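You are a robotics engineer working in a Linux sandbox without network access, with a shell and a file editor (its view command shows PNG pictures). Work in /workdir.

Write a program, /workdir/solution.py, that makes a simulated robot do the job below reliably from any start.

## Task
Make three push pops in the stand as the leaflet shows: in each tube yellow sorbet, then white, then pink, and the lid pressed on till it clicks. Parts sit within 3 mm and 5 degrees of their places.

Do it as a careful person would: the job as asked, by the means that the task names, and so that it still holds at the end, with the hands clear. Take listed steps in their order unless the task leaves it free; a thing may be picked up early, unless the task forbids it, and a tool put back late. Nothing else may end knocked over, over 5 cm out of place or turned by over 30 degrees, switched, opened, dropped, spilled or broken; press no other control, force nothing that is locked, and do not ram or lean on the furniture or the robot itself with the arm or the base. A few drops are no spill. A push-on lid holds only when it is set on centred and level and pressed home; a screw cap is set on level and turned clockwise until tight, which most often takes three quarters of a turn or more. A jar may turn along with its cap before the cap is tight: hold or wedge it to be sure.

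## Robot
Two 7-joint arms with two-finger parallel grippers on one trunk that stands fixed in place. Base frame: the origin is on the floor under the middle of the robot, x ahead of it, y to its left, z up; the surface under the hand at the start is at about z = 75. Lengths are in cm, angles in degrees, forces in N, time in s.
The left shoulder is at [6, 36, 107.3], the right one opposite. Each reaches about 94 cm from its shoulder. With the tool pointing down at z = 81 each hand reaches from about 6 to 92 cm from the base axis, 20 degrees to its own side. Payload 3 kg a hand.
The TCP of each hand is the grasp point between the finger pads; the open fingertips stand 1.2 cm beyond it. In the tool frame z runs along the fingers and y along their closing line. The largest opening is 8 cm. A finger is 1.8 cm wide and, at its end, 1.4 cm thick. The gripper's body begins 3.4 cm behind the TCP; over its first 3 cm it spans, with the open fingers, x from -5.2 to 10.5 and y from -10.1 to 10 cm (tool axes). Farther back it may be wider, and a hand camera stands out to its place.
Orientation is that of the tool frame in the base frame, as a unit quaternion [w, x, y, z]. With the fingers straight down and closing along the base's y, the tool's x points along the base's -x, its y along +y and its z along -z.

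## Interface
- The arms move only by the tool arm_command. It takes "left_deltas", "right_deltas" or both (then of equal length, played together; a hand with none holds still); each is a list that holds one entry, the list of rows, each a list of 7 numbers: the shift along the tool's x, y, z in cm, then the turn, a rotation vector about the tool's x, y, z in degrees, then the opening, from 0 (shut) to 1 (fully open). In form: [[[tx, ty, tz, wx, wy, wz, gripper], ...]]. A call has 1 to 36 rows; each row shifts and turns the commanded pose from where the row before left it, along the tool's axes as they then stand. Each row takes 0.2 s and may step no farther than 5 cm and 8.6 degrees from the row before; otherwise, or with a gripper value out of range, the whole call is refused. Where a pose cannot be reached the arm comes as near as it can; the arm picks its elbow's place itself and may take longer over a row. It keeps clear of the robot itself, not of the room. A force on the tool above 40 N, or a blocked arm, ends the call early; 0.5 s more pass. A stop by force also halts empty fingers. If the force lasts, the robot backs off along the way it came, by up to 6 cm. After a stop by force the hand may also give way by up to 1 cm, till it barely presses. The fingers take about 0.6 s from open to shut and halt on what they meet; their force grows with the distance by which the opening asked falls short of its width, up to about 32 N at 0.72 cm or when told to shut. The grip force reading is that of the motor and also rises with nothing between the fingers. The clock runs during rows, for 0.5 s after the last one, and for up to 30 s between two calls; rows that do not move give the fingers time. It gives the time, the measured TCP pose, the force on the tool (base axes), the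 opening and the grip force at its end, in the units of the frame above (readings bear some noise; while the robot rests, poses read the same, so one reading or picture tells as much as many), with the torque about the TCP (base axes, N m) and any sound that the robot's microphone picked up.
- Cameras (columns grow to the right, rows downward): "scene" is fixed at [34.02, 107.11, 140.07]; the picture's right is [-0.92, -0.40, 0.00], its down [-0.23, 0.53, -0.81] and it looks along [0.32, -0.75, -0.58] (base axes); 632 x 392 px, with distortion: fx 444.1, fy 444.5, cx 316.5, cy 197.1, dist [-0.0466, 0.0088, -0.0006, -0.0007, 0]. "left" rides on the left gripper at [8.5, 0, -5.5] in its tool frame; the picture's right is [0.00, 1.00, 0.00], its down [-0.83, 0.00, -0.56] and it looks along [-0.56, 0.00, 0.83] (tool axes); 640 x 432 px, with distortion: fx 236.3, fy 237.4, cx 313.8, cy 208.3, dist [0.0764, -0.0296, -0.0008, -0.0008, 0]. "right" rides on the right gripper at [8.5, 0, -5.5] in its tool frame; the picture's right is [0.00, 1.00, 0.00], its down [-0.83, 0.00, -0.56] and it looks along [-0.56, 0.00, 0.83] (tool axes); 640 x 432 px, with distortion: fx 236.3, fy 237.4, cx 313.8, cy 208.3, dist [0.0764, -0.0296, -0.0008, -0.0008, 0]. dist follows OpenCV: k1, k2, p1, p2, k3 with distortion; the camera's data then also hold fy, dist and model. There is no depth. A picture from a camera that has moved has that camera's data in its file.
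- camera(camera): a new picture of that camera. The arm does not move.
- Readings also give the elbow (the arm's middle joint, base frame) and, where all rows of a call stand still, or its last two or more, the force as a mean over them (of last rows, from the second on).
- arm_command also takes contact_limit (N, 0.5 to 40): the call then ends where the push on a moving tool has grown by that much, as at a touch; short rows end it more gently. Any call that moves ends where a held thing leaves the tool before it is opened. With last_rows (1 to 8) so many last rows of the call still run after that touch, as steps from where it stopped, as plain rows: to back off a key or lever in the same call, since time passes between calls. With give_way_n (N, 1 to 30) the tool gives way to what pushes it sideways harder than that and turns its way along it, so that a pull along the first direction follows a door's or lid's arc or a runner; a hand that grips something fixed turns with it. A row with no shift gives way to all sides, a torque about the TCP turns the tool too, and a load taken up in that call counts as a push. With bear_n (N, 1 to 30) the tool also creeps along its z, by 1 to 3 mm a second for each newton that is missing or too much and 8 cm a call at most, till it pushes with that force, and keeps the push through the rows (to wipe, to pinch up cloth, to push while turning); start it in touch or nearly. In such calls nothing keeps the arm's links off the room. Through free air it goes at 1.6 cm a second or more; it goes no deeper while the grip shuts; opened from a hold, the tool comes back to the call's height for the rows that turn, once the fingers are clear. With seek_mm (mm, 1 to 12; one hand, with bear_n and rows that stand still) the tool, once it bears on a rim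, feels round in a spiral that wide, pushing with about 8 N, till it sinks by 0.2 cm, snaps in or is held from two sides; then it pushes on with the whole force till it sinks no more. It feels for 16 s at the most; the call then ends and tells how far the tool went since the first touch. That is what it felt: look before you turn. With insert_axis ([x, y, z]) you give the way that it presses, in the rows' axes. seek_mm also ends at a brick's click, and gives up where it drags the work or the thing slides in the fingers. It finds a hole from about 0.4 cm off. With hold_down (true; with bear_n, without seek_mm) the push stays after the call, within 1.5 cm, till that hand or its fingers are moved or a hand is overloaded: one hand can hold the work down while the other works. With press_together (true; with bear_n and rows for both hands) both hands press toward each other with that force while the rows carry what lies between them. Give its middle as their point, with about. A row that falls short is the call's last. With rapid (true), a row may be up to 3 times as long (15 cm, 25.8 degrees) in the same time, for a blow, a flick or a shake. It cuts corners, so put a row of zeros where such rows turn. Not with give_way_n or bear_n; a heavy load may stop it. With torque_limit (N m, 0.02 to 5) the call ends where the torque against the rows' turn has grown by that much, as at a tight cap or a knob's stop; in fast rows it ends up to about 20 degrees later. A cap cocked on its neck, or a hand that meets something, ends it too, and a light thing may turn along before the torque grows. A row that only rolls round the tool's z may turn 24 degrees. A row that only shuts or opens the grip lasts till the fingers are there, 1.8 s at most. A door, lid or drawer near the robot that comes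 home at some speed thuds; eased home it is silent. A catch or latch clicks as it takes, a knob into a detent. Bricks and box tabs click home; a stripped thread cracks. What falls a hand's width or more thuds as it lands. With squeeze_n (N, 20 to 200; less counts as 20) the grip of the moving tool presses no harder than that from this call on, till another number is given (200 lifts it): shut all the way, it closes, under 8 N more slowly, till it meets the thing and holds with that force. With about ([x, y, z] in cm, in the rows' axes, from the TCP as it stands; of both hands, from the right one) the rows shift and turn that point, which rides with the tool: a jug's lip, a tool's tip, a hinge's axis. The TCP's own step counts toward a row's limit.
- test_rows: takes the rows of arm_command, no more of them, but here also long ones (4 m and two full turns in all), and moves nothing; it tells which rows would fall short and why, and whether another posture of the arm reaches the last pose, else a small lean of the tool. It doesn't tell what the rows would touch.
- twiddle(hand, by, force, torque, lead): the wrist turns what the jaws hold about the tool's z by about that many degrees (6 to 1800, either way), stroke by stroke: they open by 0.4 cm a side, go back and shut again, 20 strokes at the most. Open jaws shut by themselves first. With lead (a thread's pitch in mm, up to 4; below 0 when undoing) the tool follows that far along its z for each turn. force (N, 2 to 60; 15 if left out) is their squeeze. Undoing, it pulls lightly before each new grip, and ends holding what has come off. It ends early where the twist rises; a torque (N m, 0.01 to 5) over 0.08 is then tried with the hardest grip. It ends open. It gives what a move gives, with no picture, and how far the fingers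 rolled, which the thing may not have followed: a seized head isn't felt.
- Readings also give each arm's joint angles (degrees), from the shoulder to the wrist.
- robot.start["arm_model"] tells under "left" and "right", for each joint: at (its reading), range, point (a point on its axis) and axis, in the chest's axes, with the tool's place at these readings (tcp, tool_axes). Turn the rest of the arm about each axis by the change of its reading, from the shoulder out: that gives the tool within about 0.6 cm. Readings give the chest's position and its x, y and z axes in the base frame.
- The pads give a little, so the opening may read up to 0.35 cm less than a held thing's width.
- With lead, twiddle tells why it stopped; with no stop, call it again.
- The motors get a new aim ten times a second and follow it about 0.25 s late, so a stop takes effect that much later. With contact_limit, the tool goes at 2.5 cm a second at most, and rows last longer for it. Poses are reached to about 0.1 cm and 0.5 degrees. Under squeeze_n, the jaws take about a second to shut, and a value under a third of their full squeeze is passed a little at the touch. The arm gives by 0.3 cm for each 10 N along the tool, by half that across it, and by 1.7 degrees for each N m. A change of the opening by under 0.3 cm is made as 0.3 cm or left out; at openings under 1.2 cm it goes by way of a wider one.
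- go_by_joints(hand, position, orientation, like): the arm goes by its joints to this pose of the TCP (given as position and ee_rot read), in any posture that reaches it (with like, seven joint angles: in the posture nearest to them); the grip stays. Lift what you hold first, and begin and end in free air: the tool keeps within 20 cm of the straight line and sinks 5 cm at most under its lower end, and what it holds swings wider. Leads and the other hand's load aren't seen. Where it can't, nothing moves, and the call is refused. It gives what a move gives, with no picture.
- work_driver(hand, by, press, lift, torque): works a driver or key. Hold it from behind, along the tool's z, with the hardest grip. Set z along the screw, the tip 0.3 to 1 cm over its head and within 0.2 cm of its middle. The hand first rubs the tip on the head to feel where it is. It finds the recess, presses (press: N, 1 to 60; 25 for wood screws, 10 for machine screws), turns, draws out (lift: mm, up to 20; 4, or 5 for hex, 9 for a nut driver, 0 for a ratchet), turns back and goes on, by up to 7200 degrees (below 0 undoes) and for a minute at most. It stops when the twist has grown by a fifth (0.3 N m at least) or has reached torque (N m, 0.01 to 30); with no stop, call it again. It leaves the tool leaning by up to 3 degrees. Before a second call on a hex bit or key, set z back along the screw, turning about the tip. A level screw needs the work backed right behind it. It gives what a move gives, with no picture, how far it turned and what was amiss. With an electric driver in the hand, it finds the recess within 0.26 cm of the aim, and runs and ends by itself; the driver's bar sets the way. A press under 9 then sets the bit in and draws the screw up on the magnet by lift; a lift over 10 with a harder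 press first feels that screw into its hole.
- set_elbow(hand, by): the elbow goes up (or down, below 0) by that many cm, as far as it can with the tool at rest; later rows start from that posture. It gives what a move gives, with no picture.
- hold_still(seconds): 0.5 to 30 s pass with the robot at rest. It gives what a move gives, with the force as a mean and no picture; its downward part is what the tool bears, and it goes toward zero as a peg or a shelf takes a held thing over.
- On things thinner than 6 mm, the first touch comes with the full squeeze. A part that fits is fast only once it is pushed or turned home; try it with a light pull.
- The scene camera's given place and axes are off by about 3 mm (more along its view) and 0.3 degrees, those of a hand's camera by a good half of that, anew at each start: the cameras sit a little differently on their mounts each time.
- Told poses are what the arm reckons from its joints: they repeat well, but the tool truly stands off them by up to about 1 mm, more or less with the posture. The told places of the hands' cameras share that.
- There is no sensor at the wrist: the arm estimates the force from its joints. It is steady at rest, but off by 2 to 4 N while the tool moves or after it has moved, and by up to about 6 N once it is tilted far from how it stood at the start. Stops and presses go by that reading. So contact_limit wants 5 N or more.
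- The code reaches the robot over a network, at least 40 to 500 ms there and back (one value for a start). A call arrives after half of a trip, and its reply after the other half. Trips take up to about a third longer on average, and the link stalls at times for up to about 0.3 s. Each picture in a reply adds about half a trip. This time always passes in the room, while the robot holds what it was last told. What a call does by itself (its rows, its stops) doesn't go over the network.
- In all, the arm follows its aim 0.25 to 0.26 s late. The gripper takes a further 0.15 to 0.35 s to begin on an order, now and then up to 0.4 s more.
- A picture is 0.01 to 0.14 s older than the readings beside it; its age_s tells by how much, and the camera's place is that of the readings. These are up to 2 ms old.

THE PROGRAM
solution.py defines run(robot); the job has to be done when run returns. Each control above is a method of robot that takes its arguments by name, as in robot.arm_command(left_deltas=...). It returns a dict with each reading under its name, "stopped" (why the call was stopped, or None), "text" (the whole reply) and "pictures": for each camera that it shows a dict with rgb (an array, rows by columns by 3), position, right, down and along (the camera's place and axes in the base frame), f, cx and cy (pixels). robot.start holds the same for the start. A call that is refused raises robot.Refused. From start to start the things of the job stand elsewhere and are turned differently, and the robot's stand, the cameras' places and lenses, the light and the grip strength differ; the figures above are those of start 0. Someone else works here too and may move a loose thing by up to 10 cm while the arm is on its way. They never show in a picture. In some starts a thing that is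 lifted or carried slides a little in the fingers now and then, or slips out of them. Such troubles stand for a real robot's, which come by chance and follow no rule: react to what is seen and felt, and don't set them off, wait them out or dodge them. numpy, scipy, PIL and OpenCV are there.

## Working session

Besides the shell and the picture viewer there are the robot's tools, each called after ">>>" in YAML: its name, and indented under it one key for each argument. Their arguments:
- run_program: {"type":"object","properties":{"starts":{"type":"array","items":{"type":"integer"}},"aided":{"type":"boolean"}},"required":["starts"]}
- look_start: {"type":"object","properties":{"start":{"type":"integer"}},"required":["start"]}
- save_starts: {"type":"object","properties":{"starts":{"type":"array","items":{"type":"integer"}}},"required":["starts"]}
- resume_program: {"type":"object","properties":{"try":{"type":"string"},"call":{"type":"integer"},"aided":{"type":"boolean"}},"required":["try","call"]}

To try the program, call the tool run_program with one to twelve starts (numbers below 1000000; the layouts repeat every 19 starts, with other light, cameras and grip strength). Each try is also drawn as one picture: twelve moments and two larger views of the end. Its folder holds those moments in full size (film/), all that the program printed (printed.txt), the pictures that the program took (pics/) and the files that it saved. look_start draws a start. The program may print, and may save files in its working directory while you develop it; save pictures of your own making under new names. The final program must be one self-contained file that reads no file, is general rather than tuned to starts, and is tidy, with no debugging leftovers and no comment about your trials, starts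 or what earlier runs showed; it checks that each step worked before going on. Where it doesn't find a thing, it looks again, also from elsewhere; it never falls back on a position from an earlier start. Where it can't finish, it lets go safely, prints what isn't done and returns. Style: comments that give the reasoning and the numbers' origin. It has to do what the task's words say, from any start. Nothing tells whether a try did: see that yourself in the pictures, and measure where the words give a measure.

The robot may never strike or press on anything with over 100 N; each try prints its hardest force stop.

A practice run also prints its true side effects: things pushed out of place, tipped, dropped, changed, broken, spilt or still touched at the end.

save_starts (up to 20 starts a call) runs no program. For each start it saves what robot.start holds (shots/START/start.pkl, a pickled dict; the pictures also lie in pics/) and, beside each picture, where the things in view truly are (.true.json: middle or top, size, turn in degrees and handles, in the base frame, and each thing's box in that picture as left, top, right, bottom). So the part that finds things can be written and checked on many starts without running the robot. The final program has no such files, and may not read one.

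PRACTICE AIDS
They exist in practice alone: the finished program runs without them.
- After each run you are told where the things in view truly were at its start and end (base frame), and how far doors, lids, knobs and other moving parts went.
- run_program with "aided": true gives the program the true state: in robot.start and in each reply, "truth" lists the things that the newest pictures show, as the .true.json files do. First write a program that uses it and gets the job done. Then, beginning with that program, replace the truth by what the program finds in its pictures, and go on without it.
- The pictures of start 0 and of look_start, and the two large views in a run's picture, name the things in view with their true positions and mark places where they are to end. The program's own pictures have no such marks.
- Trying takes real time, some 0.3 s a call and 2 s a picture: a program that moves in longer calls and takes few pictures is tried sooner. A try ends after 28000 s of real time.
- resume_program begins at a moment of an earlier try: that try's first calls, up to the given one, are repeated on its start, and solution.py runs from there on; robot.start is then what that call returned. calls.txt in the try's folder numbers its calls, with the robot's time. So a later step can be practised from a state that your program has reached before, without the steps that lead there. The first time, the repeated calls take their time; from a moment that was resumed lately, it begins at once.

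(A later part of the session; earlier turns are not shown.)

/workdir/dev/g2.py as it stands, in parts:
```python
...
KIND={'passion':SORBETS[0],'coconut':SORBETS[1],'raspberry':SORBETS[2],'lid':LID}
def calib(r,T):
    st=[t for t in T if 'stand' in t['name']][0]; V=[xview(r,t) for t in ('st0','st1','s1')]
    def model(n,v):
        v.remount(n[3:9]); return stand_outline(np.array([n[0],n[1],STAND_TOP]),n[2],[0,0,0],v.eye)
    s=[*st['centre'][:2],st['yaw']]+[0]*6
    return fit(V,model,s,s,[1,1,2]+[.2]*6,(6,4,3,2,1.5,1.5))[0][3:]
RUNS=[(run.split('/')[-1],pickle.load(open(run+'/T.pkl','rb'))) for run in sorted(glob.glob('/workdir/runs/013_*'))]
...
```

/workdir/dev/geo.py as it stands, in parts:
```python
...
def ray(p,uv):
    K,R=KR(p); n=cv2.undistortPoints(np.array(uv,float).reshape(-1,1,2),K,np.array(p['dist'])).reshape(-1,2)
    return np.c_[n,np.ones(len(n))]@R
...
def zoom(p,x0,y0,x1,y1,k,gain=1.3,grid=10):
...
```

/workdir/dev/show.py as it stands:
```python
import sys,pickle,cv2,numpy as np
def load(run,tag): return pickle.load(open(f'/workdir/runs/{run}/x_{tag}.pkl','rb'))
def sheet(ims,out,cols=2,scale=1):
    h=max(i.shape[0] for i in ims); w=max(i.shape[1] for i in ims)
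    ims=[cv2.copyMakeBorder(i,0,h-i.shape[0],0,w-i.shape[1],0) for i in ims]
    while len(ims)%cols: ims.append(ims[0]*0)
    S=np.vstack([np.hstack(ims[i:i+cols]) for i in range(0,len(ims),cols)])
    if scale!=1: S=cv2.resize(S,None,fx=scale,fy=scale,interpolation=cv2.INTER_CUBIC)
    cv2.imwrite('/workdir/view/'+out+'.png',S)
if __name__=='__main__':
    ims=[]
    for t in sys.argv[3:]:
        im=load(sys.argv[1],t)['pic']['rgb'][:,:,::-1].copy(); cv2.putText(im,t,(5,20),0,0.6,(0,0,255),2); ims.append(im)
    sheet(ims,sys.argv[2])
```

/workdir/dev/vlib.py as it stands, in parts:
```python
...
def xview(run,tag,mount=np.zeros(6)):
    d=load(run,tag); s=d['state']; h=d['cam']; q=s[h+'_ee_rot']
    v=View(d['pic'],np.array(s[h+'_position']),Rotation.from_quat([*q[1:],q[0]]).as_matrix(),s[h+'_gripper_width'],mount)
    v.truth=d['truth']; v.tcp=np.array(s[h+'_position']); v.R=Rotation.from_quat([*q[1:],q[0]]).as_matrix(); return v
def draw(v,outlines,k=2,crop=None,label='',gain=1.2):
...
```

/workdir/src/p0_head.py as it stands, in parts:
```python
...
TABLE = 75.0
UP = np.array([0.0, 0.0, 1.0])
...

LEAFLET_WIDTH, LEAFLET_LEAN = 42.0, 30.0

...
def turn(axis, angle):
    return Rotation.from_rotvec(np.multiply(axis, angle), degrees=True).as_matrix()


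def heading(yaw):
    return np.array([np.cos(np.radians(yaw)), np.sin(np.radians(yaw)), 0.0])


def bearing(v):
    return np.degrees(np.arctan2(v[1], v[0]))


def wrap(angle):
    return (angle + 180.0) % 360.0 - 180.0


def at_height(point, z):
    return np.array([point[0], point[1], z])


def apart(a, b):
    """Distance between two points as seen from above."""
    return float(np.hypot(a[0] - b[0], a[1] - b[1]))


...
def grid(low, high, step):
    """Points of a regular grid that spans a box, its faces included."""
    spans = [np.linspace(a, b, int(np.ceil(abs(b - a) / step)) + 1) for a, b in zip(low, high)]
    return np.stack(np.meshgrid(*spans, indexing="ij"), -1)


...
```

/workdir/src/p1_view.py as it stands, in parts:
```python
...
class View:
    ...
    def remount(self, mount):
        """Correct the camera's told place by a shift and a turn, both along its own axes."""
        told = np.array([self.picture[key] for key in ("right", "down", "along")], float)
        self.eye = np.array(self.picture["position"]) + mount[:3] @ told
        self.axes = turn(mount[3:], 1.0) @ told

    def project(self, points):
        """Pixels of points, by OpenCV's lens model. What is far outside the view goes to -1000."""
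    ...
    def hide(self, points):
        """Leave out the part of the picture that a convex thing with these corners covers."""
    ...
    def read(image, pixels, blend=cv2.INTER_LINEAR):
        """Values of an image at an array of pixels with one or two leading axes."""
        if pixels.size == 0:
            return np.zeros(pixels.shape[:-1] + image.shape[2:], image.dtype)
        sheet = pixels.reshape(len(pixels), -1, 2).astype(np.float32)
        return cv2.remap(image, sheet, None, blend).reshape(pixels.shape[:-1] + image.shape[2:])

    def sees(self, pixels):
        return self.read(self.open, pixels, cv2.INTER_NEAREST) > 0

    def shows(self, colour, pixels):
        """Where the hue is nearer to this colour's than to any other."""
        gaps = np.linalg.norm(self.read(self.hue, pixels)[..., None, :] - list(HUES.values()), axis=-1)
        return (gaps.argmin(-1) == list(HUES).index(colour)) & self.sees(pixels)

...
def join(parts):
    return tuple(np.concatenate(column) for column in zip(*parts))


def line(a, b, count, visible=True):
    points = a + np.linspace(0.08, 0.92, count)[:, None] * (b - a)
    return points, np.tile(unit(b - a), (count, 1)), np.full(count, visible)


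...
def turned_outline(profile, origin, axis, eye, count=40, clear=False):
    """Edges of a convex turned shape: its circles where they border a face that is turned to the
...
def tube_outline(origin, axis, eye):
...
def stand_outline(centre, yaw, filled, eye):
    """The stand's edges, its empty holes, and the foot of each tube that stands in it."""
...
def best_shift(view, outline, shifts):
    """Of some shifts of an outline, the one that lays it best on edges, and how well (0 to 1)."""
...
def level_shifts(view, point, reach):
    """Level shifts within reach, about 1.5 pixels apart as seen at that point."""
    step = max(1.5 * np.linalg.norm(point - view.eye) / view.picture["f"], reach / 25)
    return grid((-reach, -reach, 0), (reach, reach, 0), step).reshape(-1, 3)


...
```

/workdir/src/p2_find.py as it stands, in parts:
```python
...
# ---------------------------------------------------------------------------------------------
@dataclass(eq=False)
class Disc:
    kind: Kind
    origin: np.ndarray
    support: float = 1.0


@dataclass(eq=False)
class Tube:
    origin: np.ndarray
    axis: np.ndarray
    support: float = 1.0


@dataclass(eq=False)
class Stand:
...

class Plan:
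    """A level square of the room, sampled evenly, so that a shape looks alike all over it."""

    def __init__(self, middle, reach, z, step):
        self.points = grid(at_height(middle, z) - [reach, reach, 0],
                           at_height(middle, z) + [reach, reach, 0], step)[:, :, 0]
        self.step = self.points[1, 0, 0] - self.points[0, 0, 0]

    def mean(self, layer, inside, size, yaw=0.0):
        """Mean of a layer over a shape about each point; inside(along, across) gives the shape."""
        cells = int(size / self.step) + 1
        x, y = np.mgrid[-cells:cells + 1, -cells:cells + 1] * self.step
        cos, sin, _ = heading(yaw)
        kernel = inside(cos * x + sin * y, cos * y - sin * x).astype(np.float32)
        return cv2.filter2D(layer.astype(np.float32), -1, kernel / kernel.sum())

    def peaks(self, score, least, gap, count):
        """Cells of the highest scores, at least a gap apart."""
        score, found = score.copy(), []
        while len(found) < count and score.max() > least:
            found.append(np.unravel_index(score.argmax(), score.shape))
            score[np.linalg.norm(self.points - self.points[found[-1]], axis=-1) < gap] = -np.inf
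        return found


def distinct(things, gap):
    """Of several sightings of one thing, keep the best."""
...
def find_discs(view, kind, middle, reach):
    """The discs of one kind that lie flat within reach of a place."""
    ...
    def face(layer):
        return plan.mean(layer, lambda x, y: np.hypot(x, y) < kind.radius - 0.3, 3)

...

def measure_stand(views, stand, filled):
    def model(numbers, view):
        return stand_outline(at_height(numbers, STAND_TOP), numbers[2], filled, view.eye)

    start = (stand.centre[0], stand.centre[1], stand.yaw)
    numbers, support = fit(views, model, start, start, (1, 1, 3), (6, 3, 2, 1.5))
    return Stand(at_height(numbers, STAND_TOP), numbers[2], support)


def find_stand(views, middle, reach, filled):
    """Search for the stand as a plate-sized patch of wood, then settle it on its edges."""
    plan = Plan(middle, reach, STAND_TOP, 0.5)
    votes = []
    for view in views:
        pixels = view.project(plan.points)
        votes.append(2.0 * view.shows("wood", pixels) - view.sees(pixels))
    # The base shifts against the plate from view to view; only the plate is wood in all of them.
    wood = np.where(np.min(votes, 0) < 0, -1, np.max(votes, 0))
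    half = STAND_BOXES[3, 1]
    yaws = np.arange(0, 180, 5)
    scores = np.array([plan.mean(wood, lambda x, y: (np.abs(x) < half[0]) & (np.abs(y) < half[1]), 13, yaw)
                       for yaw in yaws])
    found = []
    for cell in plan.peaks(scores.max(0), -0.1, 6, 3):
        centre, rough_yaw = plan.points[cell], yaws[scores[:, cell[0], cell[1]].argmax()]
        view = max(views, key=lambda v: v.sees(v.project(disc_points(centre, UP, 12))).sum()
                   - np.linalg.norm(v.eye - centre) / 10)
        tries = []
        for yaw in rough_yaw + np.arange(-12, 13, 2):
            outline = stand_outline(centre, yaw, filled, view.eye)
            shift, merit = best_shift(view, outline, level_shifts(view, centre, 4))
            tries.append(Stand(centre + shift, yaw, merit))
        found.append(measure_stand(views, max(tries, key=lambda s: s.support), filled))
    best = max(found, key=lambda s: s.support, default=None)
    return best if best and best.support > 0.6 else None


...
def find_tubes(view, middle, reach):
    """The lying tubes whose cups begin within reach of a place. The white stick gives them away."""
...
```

```bash
cd /workdir/src; python3 - <<'E'
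s=open('p2_find.py').read()
s=s.replace("""def measure_stand(views, stand, filled):
    def model(numbers, view):
""","""def measure_stand(view, stand, filled):
    def model(numbers, _):
""").replace("fit(views, model, start, start, (1, 1, 3)","fit([view], model, start, start, (1, 1, 3)").replace("measure_stand(views, max","measure_stand(view, max")
s=s.replace("""class Plan:""","""@dataclass(eq=False)
class Leaflet:
    foot: np.ndarray                  # the middle of its lower edge
    yaw: float                        # the way it leans

    def axes(self):
        \"\"\"Columns: into its back, along its foot, up its face.\"\"\"
        return turn(UP, self.yaw) @ turn([0, 1, 0], LEAFLET_LEAN)

    def corners(self):
        half = LEAFLET_WIDTH / 2
        return self.foot + grid((0, -half, 0), (0, half, LEAFLET_HEIGHT), 3).reshape(-1, 3) @ self.axes().T


class Plan:""")
s+='''def find_leaflet(views, middle):
    """The leaflet's foot is a long step from the grey table up to white paper, facing the robot."""
    plan = Plan(middle, 45, TABLE, 0.5)
    steps, counts = 0, 0
    for view in views:
        before, behind = (view.project(plan.points + [dx, 0, 0]) for dx in (-0.5, 0.5))
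        seen = view.sees(before) & view.sees(behind)
        step = np.clip(view.read(view.shade, behind) - view.read(view.shade, before), -0.15, 0.15)
        steps += step * (view.shows("white", before) & view.shows("white", behind))
        counts += seen
    steps /= np.maximum(counts, 1)
    yaws = np.arange(-20, 20.1, 1)
    scores = np.array([plan.mean(steps, lambda x, y: (np.abs(x) < 0.5) & (np.abs(y) < LEAFLET_WIDTH / 2), 22, yaw)
                       for yaw in yaws])
    scores *= (plan.points[..., 0] > middle[0]) & (np.abs(plan.points[..., 1] - middle[1]) < 20)
    for cell in plan.peaks(scores.max(0), 0.06, 1, 1):
        return Leaflet(plan.points[cell], yaws[scores[:, cell[0], cell[1]].argmax()])
    return None


'''
open('p2_find.py','w').write(s)
s=open('p0_head.py').read()
s=s.replace("LEAFLET_WIDTH, LEAFLET_LEAN = 42.0, 30.0","LEAFLET_WIDTH, LEAFLET_HEIGHT, LEAFLET_LEAN = 42.0, 30.0, 30.0")
open('p0_head.py','w').write(s)
E
cd ../dev; cat > g3.py <<'E'
from g2 import *
ims=[]
for r,T in RUNS:
    m=calib(r,T); V=[xview(r,t,m) for t in ('s0','s1','s2')]; t0=time.time()
    st=[t for t in T if 'stand' in t['name']][0]
    Lf=find_leaflet(V,np.array(st['centre'])); dt=time.time()-t0
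    def model(n,v):
        A=turn(UP,n[2])@turn([0,1,0],n[3]); f=np.array([n[0],n[1],75+n[5]]); a=f-A[:,1]*n[4]/2; b=f+A[:,1]*n[4]/2
        return join([line(a,b,30),line(a,a+A[:,2]*22,30),line(b,b+A[:,2]*22,30)])
    s=[*Lf.foot[:2],Lf.yaw,30,42,0]
    best=max((fit(V,model,[*s[:3],l,42,0],s,[2,3,3,20,2,.5],(10,8,6,4,3,2,1.5)) for l in (15,20,25,30,35)),key=lambda f:f[1])
    print(r[-7:],Lf.foot[:2],Lf.yaw,best[0],'%.2f %.1fs'%(best[1],dt))
E
python3 g3.py
```

```text
_start1 [82.5 27.7] -4.0 [82.129 28.26  -3.777 29.995 42.222  0.573] 0.96 0.1s
start13 [83.1 26. ] 0.0 [83.135 26.036  0.029 29.921 42.107  0.489] 0.98 0.1s
start16 [87.1 18.2] 0.0 [86.564 18.925 -1.112 30.677 41.937  0.482] 0.85 0.1s
start18 [79.8 27.4] -2.0 [79.606 27.794 -2.033 30.054 42.202  0.3  ] 0.90 0.1s
_start3 [83.  25.5] 0.0 [83.049 25.872 -0.32  30.027 42.04   0.395] 0.98 0.1s
_start4 [92.5 36.1] 3.0 [92.209 35.647  3.896 29.505 42.164  0.41 ] 0.95 0.1s
_start5 [88.  30.4] -3.0 [87.631 30.845 -3.052 29.91  42.145  0.433] 0.98 0.1s
_start6 [91.9 28.4] 0.0 [91.421 28.346  0.035 29.949 42.038  0.438] 0.97 0.1s
_start7 [82.9 24.7] 0.0 [82.795 25.181 -0.003 29.797 42.096  0.544] 0.98 0.1s
_start8 [81.4 27.5] 6.0 [81.101 26.819  6.011 29.901 42.099  0.484] 0.86 0.1s
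```

```bash
cd /workdir/dev; cat > g4.py <<'E'
from g2 import *
E=collections.defaultdict(list); ims=[]
for r,T in RUNS:
    V=[xview(r,t) for t in ('s0','s1','s2')]
    st=[t for t in T if 'stand' in t['name']][0]
    S=find_stand(V,(62,32),45,[0,0,0]); out=['%s stand %s %.1f %.2f'%(r[-7:],(S.centre-st['centre'])[:2].round(2),(S.yaw-st['yaw']+90)%180-90,S.support)]
    m=calib(r,T); Lf=find_leaflet(V,S.centre)
    def prep(v):
        v.remount(m); v.hide(Lf.corners())
        for b in STAND_BOXES[[0,3]]: v.hide(S.centre+grid(*b,3).reshape(-1,3)@turn(UP,S.yaw).T)
        return v
    V=[prep(v) for v in V]
    for key,kind in KIND.items():
        P=np.array([t['centre'] for t in T if key in t['name']]); t0=time.time()
        F=[d for v in V for d in find_discs(v,kind,v.eye+[12,0,0],34)]
        e=[min(apart(d.origin,p) for p in P) for d in F]
        good=[d for d,x in zip(F,e) if x<1.5]
        out.append('| %s %d/%d e%.2f s%.2f'%(key[:3],len(distinct(good,3)),len(good),max(x for x in e if x<1.5),min(d.support for d in good))+''.join(' FALSE(%.0f,%.0f,%.2f)'%(*d.origin[:2],d.support) for d,x in zip(F,e) if x>=1.5))
    t0=time.time(); F=[d for v in V for d in find_tubes(v,v.eye+[12,0,0],34)]
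    PT=[(np.array(t['centre'])-.3*heading(t['yaw']+90),t['yaw']+90) for t in T if t['name']=='push pop tube']
    e=[min(apart(d.origin,p)+abs(wrap(bearing(d.axis)-y))/20 for p,y in PT) for d in F]; good=[d for d,x in zip(F,e) if x<1.5]
    out.append('| tube %d/%d e%.2f s%.2f'%(len(distinct(good,3)),len(good),max(x for x in e if x<1.5),min(d.support for d in good))+''.join(' FALSE(%.0f,%.0f,%.2f)'%(*d.origin[:2],d.support) for d,x in zip(F,e) if x>=1.5))
    print(*out)
    for tag,key in (('r0a','passion'),('r0b','passion'),('r1a','coconut'),('r1b','coconut'),('r2a','raspberry'),('r2b','raspberry'),('l0','lid')):
        v=prep(xview(r,tag)); k=KIND[key]; p=min((np.array(t['centre']) for t in T if key in t['name']),key=lambda p:apart(p,v.tcp))
        F=find_discs(v,k,p,3)
        if not F: print('   MISS',tag,apart(p,v.tcp)); o=turned_outline(k.profile,at_height(p,k.rests_at),UP,v.eye,60); ims.append(draw(v,[o],2,(300,300),r[-2:]+tag+'MISS')); continue
        E[tag].append([*((F[0].origin-at_height(p,k.rests_at))@v.R*[-1,1,-1]),F[0].support])
        if tag=='r1b': ims.append(draw(v,[turned_outline(k.profile,F[0].origin,UP,v.eye,60)],2,(300,300),r[-2:]+tag))
    for tag in ('t0a','t0b','t1a'):
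        v=prep(xview(r,tag)); p,y=min(PT,key=lambda q:apart(q[0]+3*heading(q[1]),v.tcp)); F=find_tubes(v,p,3)
        if not F: print('   MISS',tag); continue
        E[tag].append([*((F[0].origin-p)@v.R*[-1,1,-1]),wrap(bearing(F[0].axis)-y),F[0].support])
        if tag=='t0a' and len(ims)<16: ims.append(draw(v,[tube_outline(F[0].origin,F[0].axis,v.eye)],1.2,(300,300),r[-2:]+tag))
for k,e in E.items(): e=np.array(e); print(k,len(e),'mean',e.mean(0).round(2),'sd',e.std(0).round(2),'max',np.abs(e).max(0).round(2),'minsup %.2f'%e[:,-1].min())
sheet(ims[:24],'a',cols=6)
E
python3 g4.py
```

```text
_start1 stand [-0.13 -0.19] -0.5 0.91 | pas 3/4 e0.22 s0.85 | coc 3/4 e0.20 s0.68 | ras 3/3 e0.20 s0.77 | lid 3/6 e0.14 s0.79 | tube 3/6 e0.50 s0.75
start13 stand [-0.12 -0.32] 0.6 0.96 | pas 3/5 e0.18 s0.74 | coc 3/5 e0.12 s0.76 FALSE(69,61,0.59) FALSE(69,47,0.57) FALSE(47,13,0.55) | ras 3/5 e0.07 s0.78 | lid 3/6 e0.13 s0.75 | tube 3/6 e0.43 s0.68
start16 stand [-0.11 -0.1 ] -0.3 0.70 | pas 3/4 e0.26 s0.72 | coc 3/4 e0.31 s0.63 | ras 3/4 e0.31 s0.78 | lid 3/5 e0.29 s0.76 | tube 3/6 e0.48 s0.70
start18 stand [-0.07  0.16] 0.1 0.96 | pas 3/4 e0.15 s0.74 | coc 3/4 e0.20 s0.61 | ras 3/5 e0.20 s0.78 | lid 3/6 e0.32 s0.71 | tube 3/5 e0.42 s0.72
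_start3 stand [ 0.02 -0.22] 0.4 0.85 | pas 3/4 e0.24 s0.63 | coc 3/4 e0.24 s0.77 FALSE(64,47,0.52) | ras 3/3 e0.24 s0.84 | lid 3/7 e0.26 s0.83 | tube 3/5 e0.23 s0.67
   MISS t0b
_start4 stand [ 0.18 -0.31] 0.3 0.71 | pas 3/6 e0.20 s0.82 | coc 3/6 e0.23 s0.72 FALSE(83,64,0.62) FALSE(81,49,0.55) FALSE(81,49,0.65) FALSE(85,47,0.51) | ras 3/6 e0.25 s0.73 | lid 3/4 e0.30 s0.76 | tube 3/5 e0.69 s0.83 FALSE(84,-24,0.48)
   MISS t0a
_start5 stand [-0.28 -0.19] -0.5 0.92 | pas 3/5 e0.25 s0.72 | coc 3/5 e0.24 s0.70 FALSE(72,65,0.60) FALSE(72,58,0.58) FALSE(72,51,0.54) | ras 3/4 e0.28 s0.86 | lid 3/5 e0.28 s0.79 | tube 3/5 e0.47 s0.49
   MISS t0b
_start6 stand [-0.07  0.02] -0.2 0.91 | pas 3/4 e0.15 s0.75 | coc 3/3 e0.16 s0.65 FALSE(76,63,0.61) FALSE(75,56,0.57) FALSE(74,49,0.50) | ras 3/3 e0.20 s0.89 | lid 3/5 e0.18 s0.85 | tube 3/6 e0.34 s0.66
   MISS r2b 9.4320358353857
_start7 stand [-0.11  0.04] -0.5 0.94 | pas 3/4 e0.10 s0.70 | coc 3/4 e0.74 s0.61 FALSE(69,48,0.51) | ras 3/4 e0.20 s0.81 | lid 3/5 e0.21 s0.81 | tube 3/6 e0.45 s0.69
   MISS r2b 5.619688603472615
   MISS t0a
   MISS t0b
   MISS t1a
_start8 stand [-0.18 -0.04] 0.2 0.86 | pas 3/4 e0.19 s0.69 | coc 3/4 e0.19 s0.71 | ras 3/4 e0.16 s0.79 | lid 3/5 e0.20 s0.80 | tube 3/6 e0.45 s0.70
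   MISS t1a
r0a 10 mean [ 0.03 -0.05 -0.04  0.87] sd [0.05 0.09 0.03 0.03] max [0.1  0.24 0.08 0.91] minsup 0.82
r0b 10 mean [ 0.02 -0.05  0.    0.8 ] sd [0.06 0.1  0.02 0.04] max [0.1  0.26 0.05 0.86] minsup 0.72
r1a 10 mean [ 0.02 -0.03 -0.06  0.92] sd [0.09 0.08 0.04 0.03] max [0.17 0.17 0.13 0.97] minsup 0.87
r1b 10 mean [-0.01 -0.02  0.02  0.83] sd [0.09 0.1  0.03 0.05] max [0.2  0.23 0.07 0.93] minsup 0.75
r2a 10 mean [-0.01 -0.02  0.03  0.84] sd [0.07 0.1  0.05 0.04] max [0.13 0.26 0.11 0.91] minsup 0.77
r2b 8 mean [-0.   -0.03  0.02  0.82] sd [0.05 0.1  0.05 0.03] max [0.09 0.24 0.11 0.87] minsup 0.77
l0 10 mean [ 0.16 -0.02 -0.38  0.83] sd [0.15 0.11 0.03 0.05] max [0.51 0.21 0.45 0.89] minsup 0.71
t0a 8 mean [ 0.03  0.   -0.16 -0.37  0.67] sd [0.13 0.13 0.13 0.84 0.09] max [0.28 0.19 0.37 2.21 0.81] minsup 0.54
t0b 7 mean [ 0.06  0.02 -0.19 -0.31  0.62] sd [0.09 0.16 0.12 1.02 0.07] max [0.18 0.28 0.42 2.34 0.71] minsup 0.52
t1a 8 mean [ 0.08  0.05 -0.39 -0.67  0.67] sd [0.06 0.17 0.19 1.19 0.09] max [0.18 0.32 0.68 2.7  0.78] minsup 0.52
```

View /workdir/view/a.png

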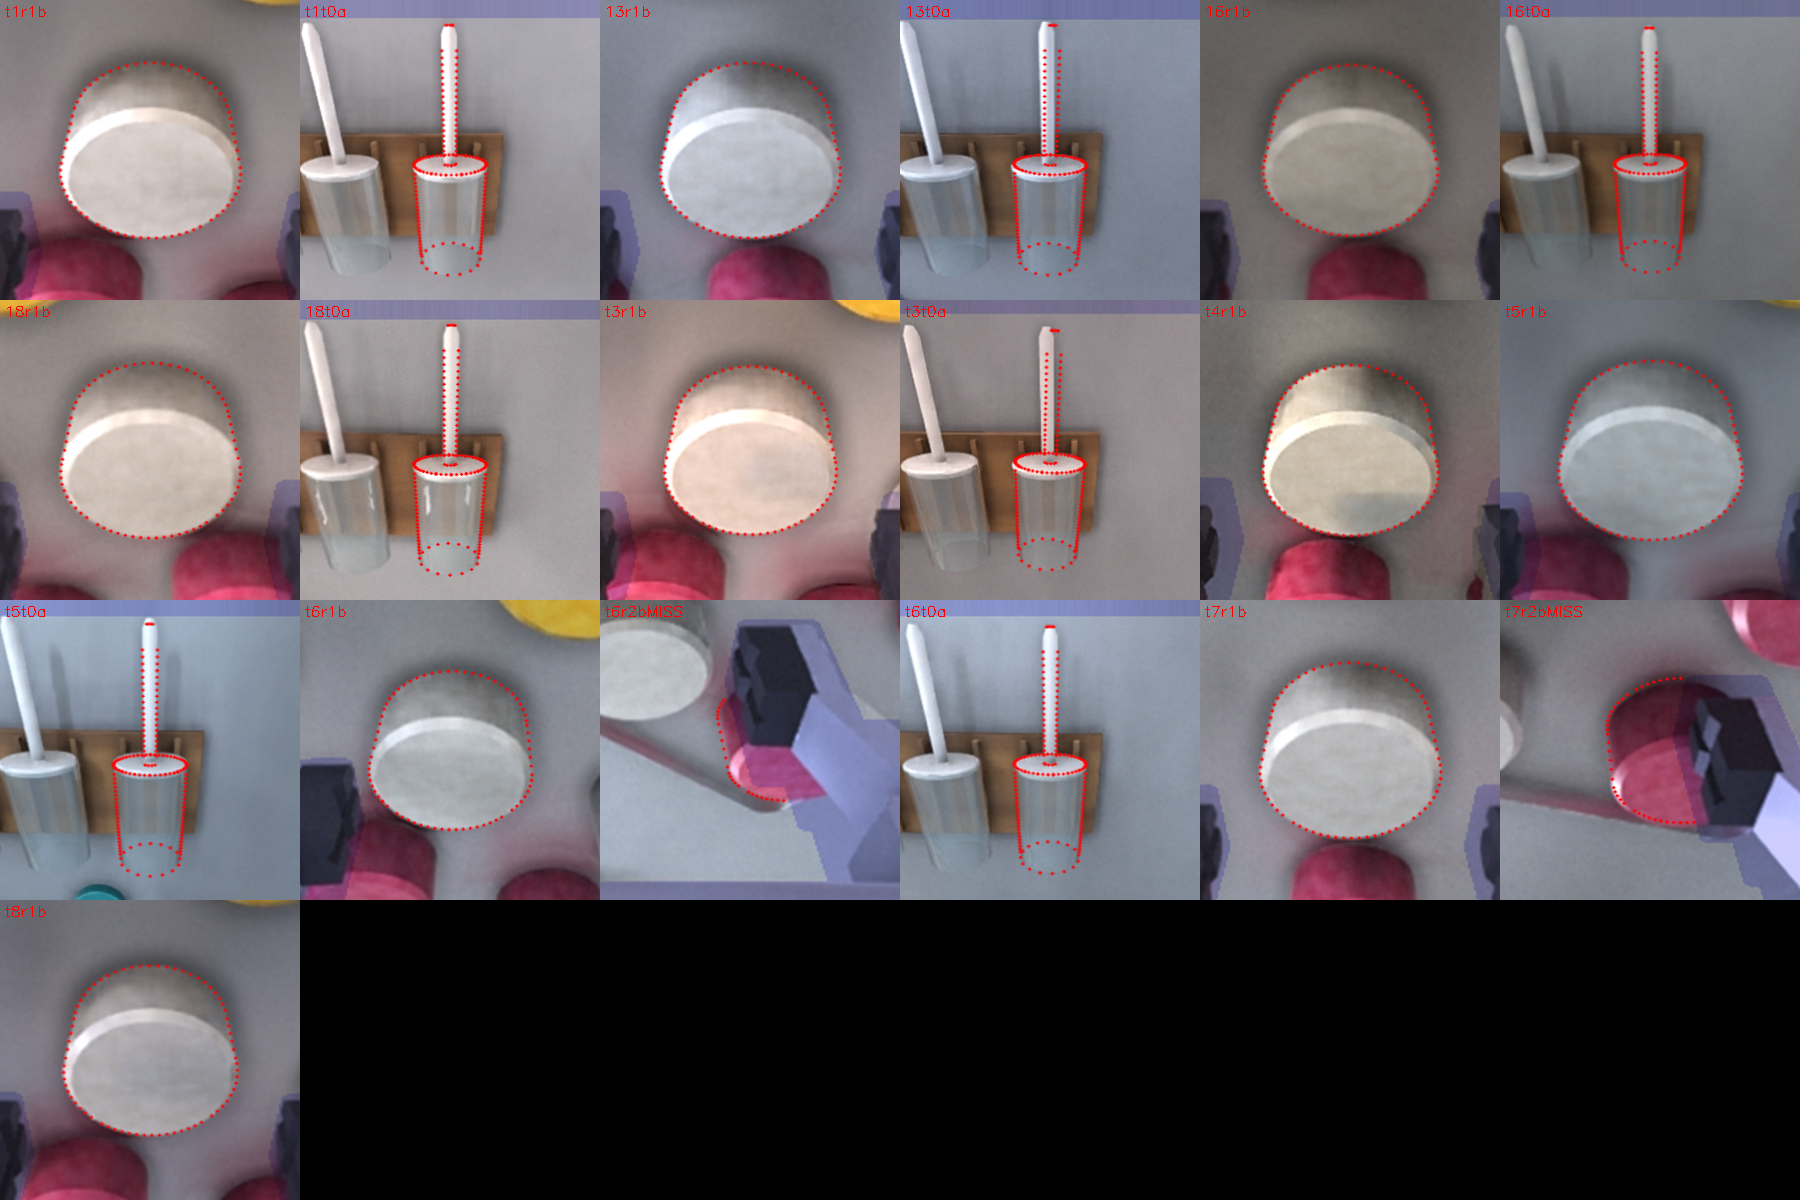

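```bash
cd /workdir/dev; python3 - <<'E'
from geo import *
g=lambda r,t:load(r,t)['pic']
sheet([zoom(g('004_start0','t5'),230,30,400,200,3.6),zoom(g('004_start0','t5'),230,250,400,420,3.6),zoom(g('004_start0','t8'),230,20,400,210,3.2),zoom(g('004_start0','t0'),250,100,420,270,3.6),zoom(g('007_start0','l3'),230,200,400,370,3.6),zoom(g('004_start0','t4'),0,180,170,350,3.6)],'a',cols=3)
E
```

```text
(no output)
```

View /workdir/view/a.png

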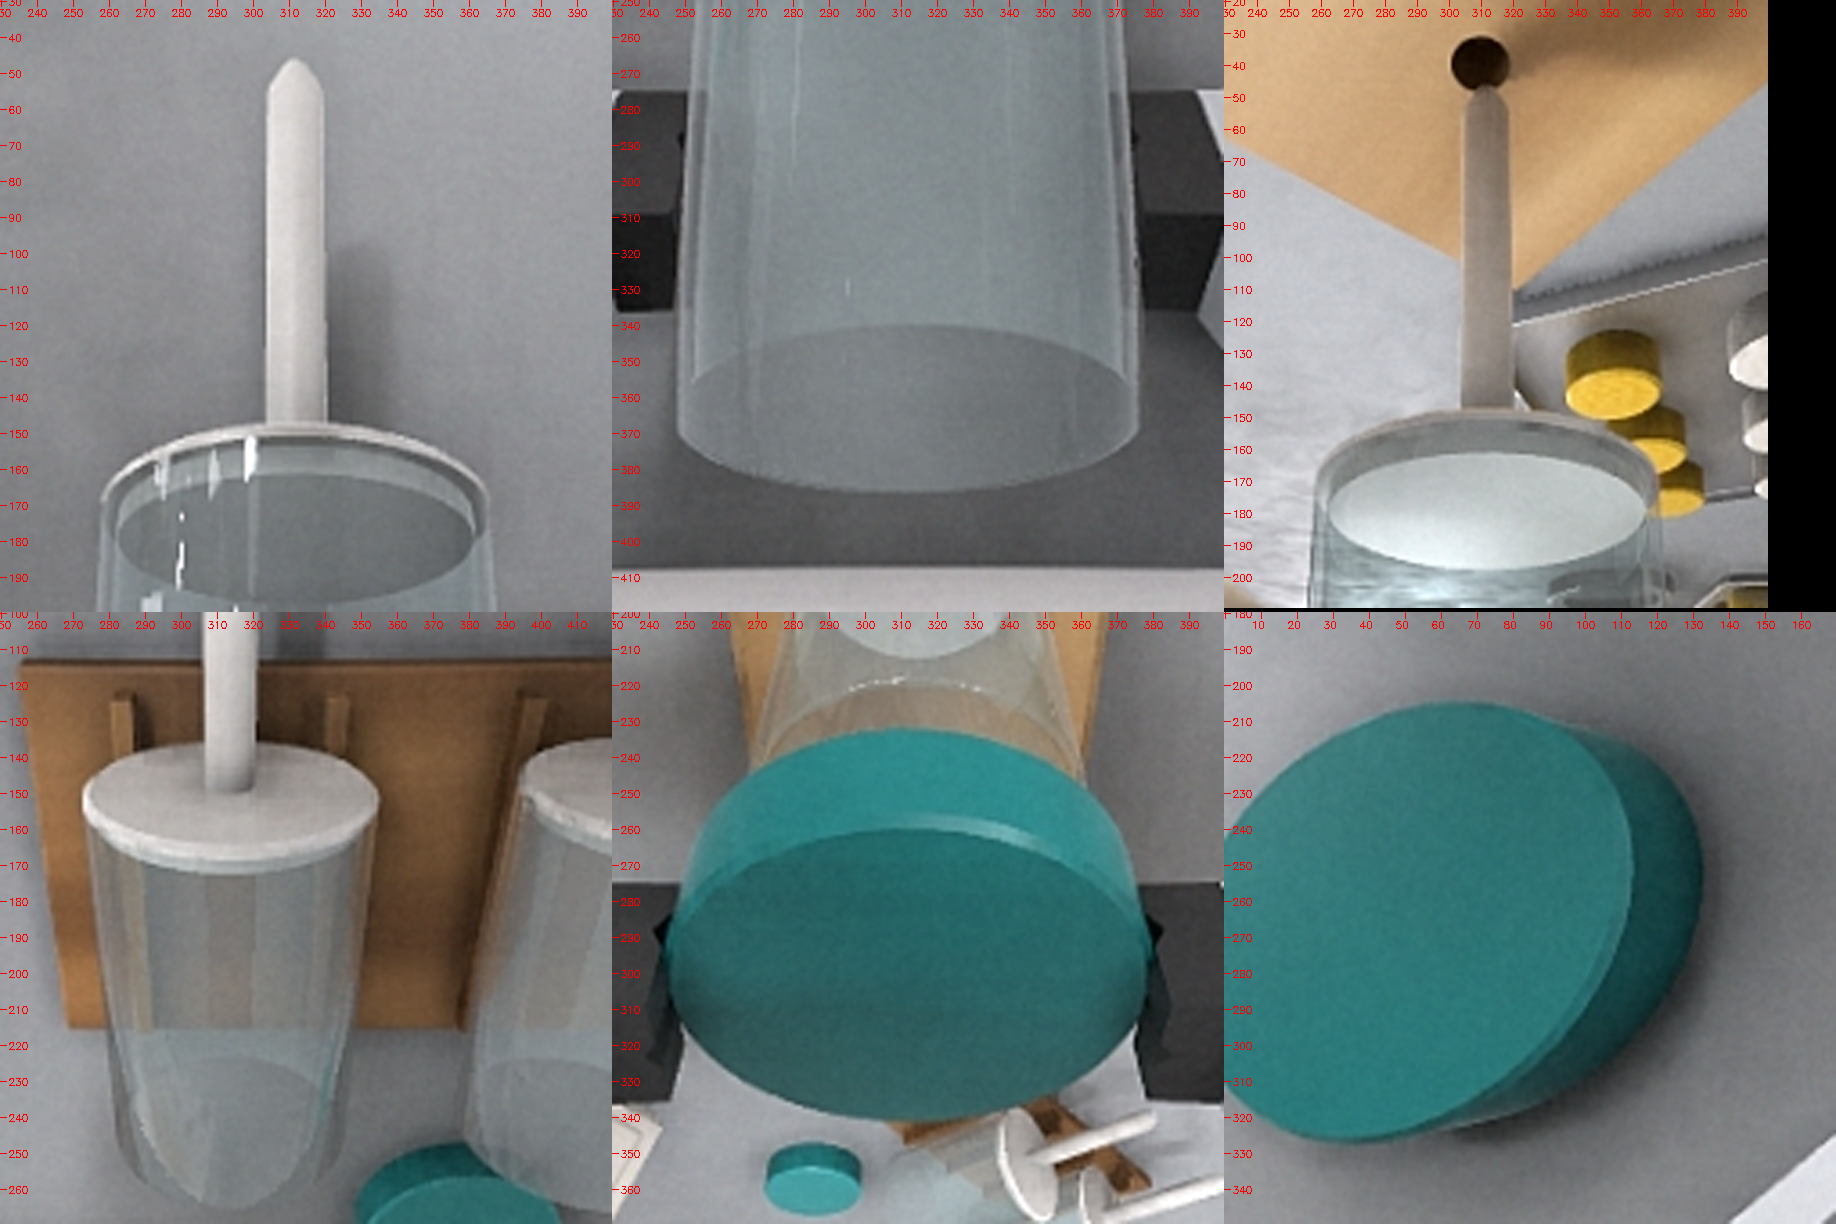

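```bash
cd /workdir/dev; cat > g5.py <<'E'
from g2 import *
V=[xview('003_start0',t) for t in ('standA','standB','standC')]
def model(n,v):
    v.remount(n[3:9]); return stand_outline(np.array([n[0],n[1],STAND_TOP]),n[2],[0,0,0],v.eye)
s=[58.9,37,53]+[0]*6
n,sup=fit(V,model,s,s,[1,1,2]+[.2]*6,(6,4,3,2,1.5,1.5)); M0=n[3:]
if __name__=='__main__':
  print(n,sup); ims=[]
  for tag,p0,z in (('t5',[46.5,70,77.4,0],77.4),('t4',[46.5,69.5,77.4,0],77.4),('t0',[71.8,55.8,78,0],78)):
    v=xview('004_start0',tag,M0)
    def model(n,v):
        o=n[:3]; a=heading(n[3]); e=v.eye
        st=turned_outline(((-6.8+n[4],.1+n[5]),(-6.3+n[6],.4+n[7]),(-2,.4+n[7])),o,a,e,20)
        st[2][40:60]=False
        fl=turned_outline(((0,2.4+n[8]),(.15,2.4+n[8])),o,a,e,60)
        ps=turned_outline(((.5+n[9],2.2+n[10]),),o,a,e,60); 
        if tag=='t0': ps[2][:]=False
        else: fl[2][60:]=False
        cup=turned_outline(((0.6,2.4+n[11]),(7.4+n[12],2.4+n[11])),o,a,e,60,True); cup[2][:60]=False
        return join([st,fl,ps,cup])
    s=np.array(p0+[0]*9,float); s[:3]+=best_shift(v,model(s,v),level_shifts(v,s[:3],1))[0]
    n,sup=fit([v],model,s,s,[1,1,.01,3]+[.2]*9,(5,4,3,2,1.5,1.5)); print(tag,n[:4],n[4:].round(2),sup)
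    ims.append(draw(v,[model(n,v)],2.2,(420,860),tag))
  sheet(ims,'a',cols=3)
  out=[]
  for r,T in RUNS:
    m=calib(r,T); Vs=[xview(r,t,m) for t in ('l0',)]; p=min((np.array(t['centre']) for t in T if 'lid' in t['name']),key=lambda p:apart(p,Vs[0].tcp))
    def model(n,v): return turned_outline(((0,2.7+n[2]),(1.25+n[3],2.7+n[2]),(1.35+n[3],2.6+n[2])),np.array([n[0],n[1],75]),UP,v.eye,60)
    s=[*p[:2],0,0]; out.append(fit(Vs,model,s,s,[1,1,.2,.2],(5,3,2,1.5))[0][2:])
  print('lid',np.mean(out,0),np.std(out,0))
E
python3 g5.py
```

```text
[58.871 36.872 52.651 -0.002  0.018 -0.18   0.022 -0.07   0.077] 0.9062526946344329
t5 [46.354 69.834 77.4    0.273] [-0.05  0.04 -0.06 -0.   -0.06 -0.13  0.01  0.02 -0.16] 0.7493711374156868
t4 [46.464 69.428 77.4    0.812] [-0.05  0.03 -0.05  0.   -0.11  0.01 -0.02 -0.   -0.04] 0.7519514408700769
t0 [71.916 55.726 78.     0.037] [ 0.    0.    0.   -0.01  0.01  0.    0.   -0.   -0.01] 0.6991412564790642
lid [-0.054 -0.082] [0.02  0.146]
```

View /workdir/view/a.png

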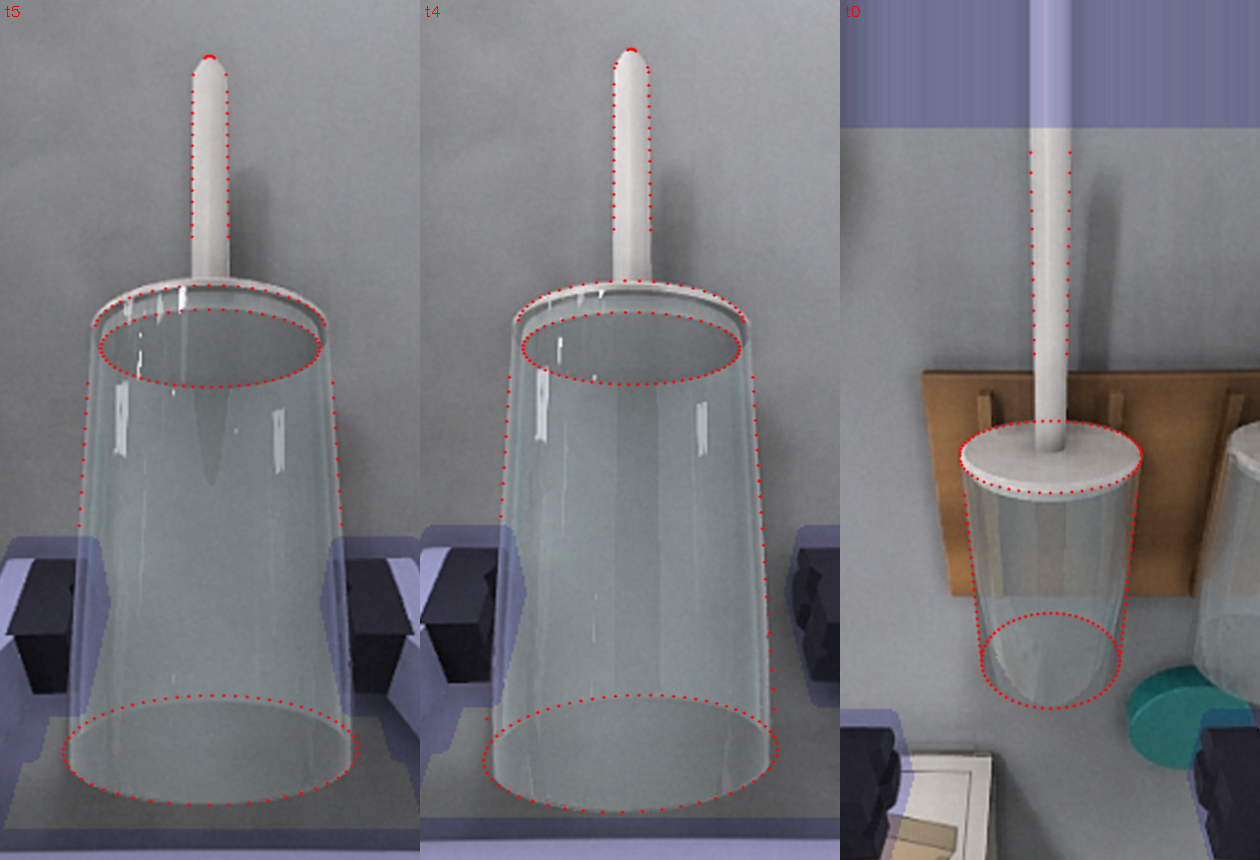

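```bash
cd /workdir/dev; cat > g6.py <<'E'
from g5 import *
ims=[]
for tag,p0,z in (('t5',[46.3,69.83,77.36,0],77.4),('t4',[46.3,69.43,77.36,0],77.4),('t0',[71.85,55.75,78,0],78)):
    v=xview('004_start0',tag,M0)
    def model(n,v):
        o=n[:3]; a=heading(n[3]); e=v.eye
        st=turned_outline(((-6.8+n[4],.13+n[5]),(-6.3+n[6],.4+n[7]),(-2,.4+n[7])),o,a,e,20)
        st[2][40:60]=False
        fl=turned_outline(((0,2.35+n[8]),(.15,2.35+n[8])),o,a,e,60)
        ps=turned_outline(((.6+n[9],2.19+n[10]),),o,a,e,60); 
        if tag=='t0': ps[2][:]=False
        else: fl[2][60:]=False
        cup=turned_outline(((0.6,2.35+n[11]),(7.4+n[12],2.35+n[11])),o,a,e,60,True); cup[2][:60]=False
        return join([st,fl,ps,cup])
    s=np.array(p0+[0]*9,float)
    n,sup=fit([v],model,s,s,[1,1,.01,3]+[.2]*9,(2,2,1.5,1.5)); print(tag,n[:4],n[4:].round(2),sup)
    ims.append(draw(v,[model(n,v)],2.2,(420,860),tag))
sheet(ims,'a',cols=3)
E
python3 g6.py
```

```text
t5 [46.339 69.833 77.36   0.26 ] [-0.04  0.05 -0.04 -0.   -0.01 -0.2  -0.   -0.02 -0.05] 0.7091149933857225
t4 [46.31  69.401 77.36   0.547] [ 0.02 -0.03  0.04  0.   -0.07  0.05  0.    0.02 -0.06] 0.5946077504930684
t0 [71.916 55.725 78.     0.036] [ 0.    0.    0.   -0.01  0.06  0.    0.    0.05 -0.01] 0.6994902340657521
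```

```bash
cd /workdir/dev; cat > g7.py <<'E'
from g5 import *
from geo import ray
for tag in ('t5','t4'):
    v=xview('004_start0',tag,M0); p=dict(v.picture); p.update(position=v.eye,right=v.axes[0],down=v.axes[1],along=v.axes[2])
    col=312 if tag=='t5' else 302
    prof=v.rgb[:,col-3:col+4].mean(1); g=np.linalg.norm(prof[2:]-prof[:-2],axis=1)/2/1.73
    pk=[i for i in range(1,400) if g[i]>g[i-1] and g[i]>=g[i+1] and g[i]>2]
    rows=[i+1+.5*(g[i-1]-g[i+1])/(g[i-1]-2*g[i]+g[i+1]) for i in pk]
    for r_,i in zip(rows,pk):
        d=ray(p,[col,r_])[0]
        print(tag,'%.1f g%.1f'%(r_,g[i]),' x at z:',['%.2f:%.2f'%(z,(v.eye+d*(z-v.eye[2])/d[2])[0]) for z in (75,75.17,77.36,79.55,79.72)])
E
python3 g7.py
```

```text
t5 46.6 g12.4  x at z: ['75.00:36.77', '75.17:36.95', '77.36:39.34', '79.55:41.72', '79.72:41.91']
t5 146.0 g3.7  x at z: ['75.00:43.60', '75.17:43.69', '77.36:44.88', '79.55:46.08', '79.72:46.17']
t5 150.6 g21.6  x at z: ['75.00:43.89', '75.17:43.98', '77.36:45.12', '79.55:46.26', '79.72:46.35']
t5 153.5 g10.7  x at z: ['75.00:44.07', '75.17:44.16', '77.36:45.27', '79.55:46.38', '79.72:46.46']
t5 158.0 g2.6  x at z: ['75.00:44.35', '75.17:44.44', '77.36:45.50', '79.55:46.56', '79.72:46.64']
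t5 161.1 g7.9  x at z: ['75.00:44.55', '75.17:44.63', '77.36:45.65', '79.55:46.68', '79.72:46.76']
t5 339.7 g4.7  x at z: ['75.00:53.71', '75.17:53.66', '77.36:53.09', '79.55:52.52', '79.72:52.48']
t5 386.2 g10.2  x at z: ['75.00:55.53', '75.17:55.47', '77.36:54.58', '79.55:53.69', '79.72:53.62']
t4 48.7 g14.6  x at z: ['75.00:36.93', '75.17:37.11', '77.36:39.47', '79.55:41.82', '79.72:42.00']
t4 153.1 g7.0  x at z: ['75.00:44.06', '75.17:44.15', '77.36:45.26', '79.55:46.38', '79.72:46.46']
t4 157.1 g19.0  x at z: ['75.00:44.31', '75.17:44.39', '77.36:45.46', '79.55:46.53', '79.72:46.62']
t4 160.3 g11.0  x at z: ['75.00:44.51', '75.17:44.59', '77.36:45.63', '79.55:46.66', '79.72:46.74']
t4 165.2 g2.3  x at z: ['75.00:44.81', '75.17:44.88', '77.36:45.87', '79.55:46.85', '79.72:46.93']
t4 168.2 g7.5  x at z: ['75.00:44.99', '75.17:45.07', '77.36:46.02', '79.55:46.97', '79.72:47.04']
t4 343.1 g2.8  x at z: ['75.00:53.87', '75.17:53.83', '77.36:53.23', '79.55:52.64', '79.72:52.59']
t4 394.8 g8.5  x at z: ['75.00:55.89', '75.17:55.81', '77.36:54.87', '79.55:53.92', '79.72:53.85']
```

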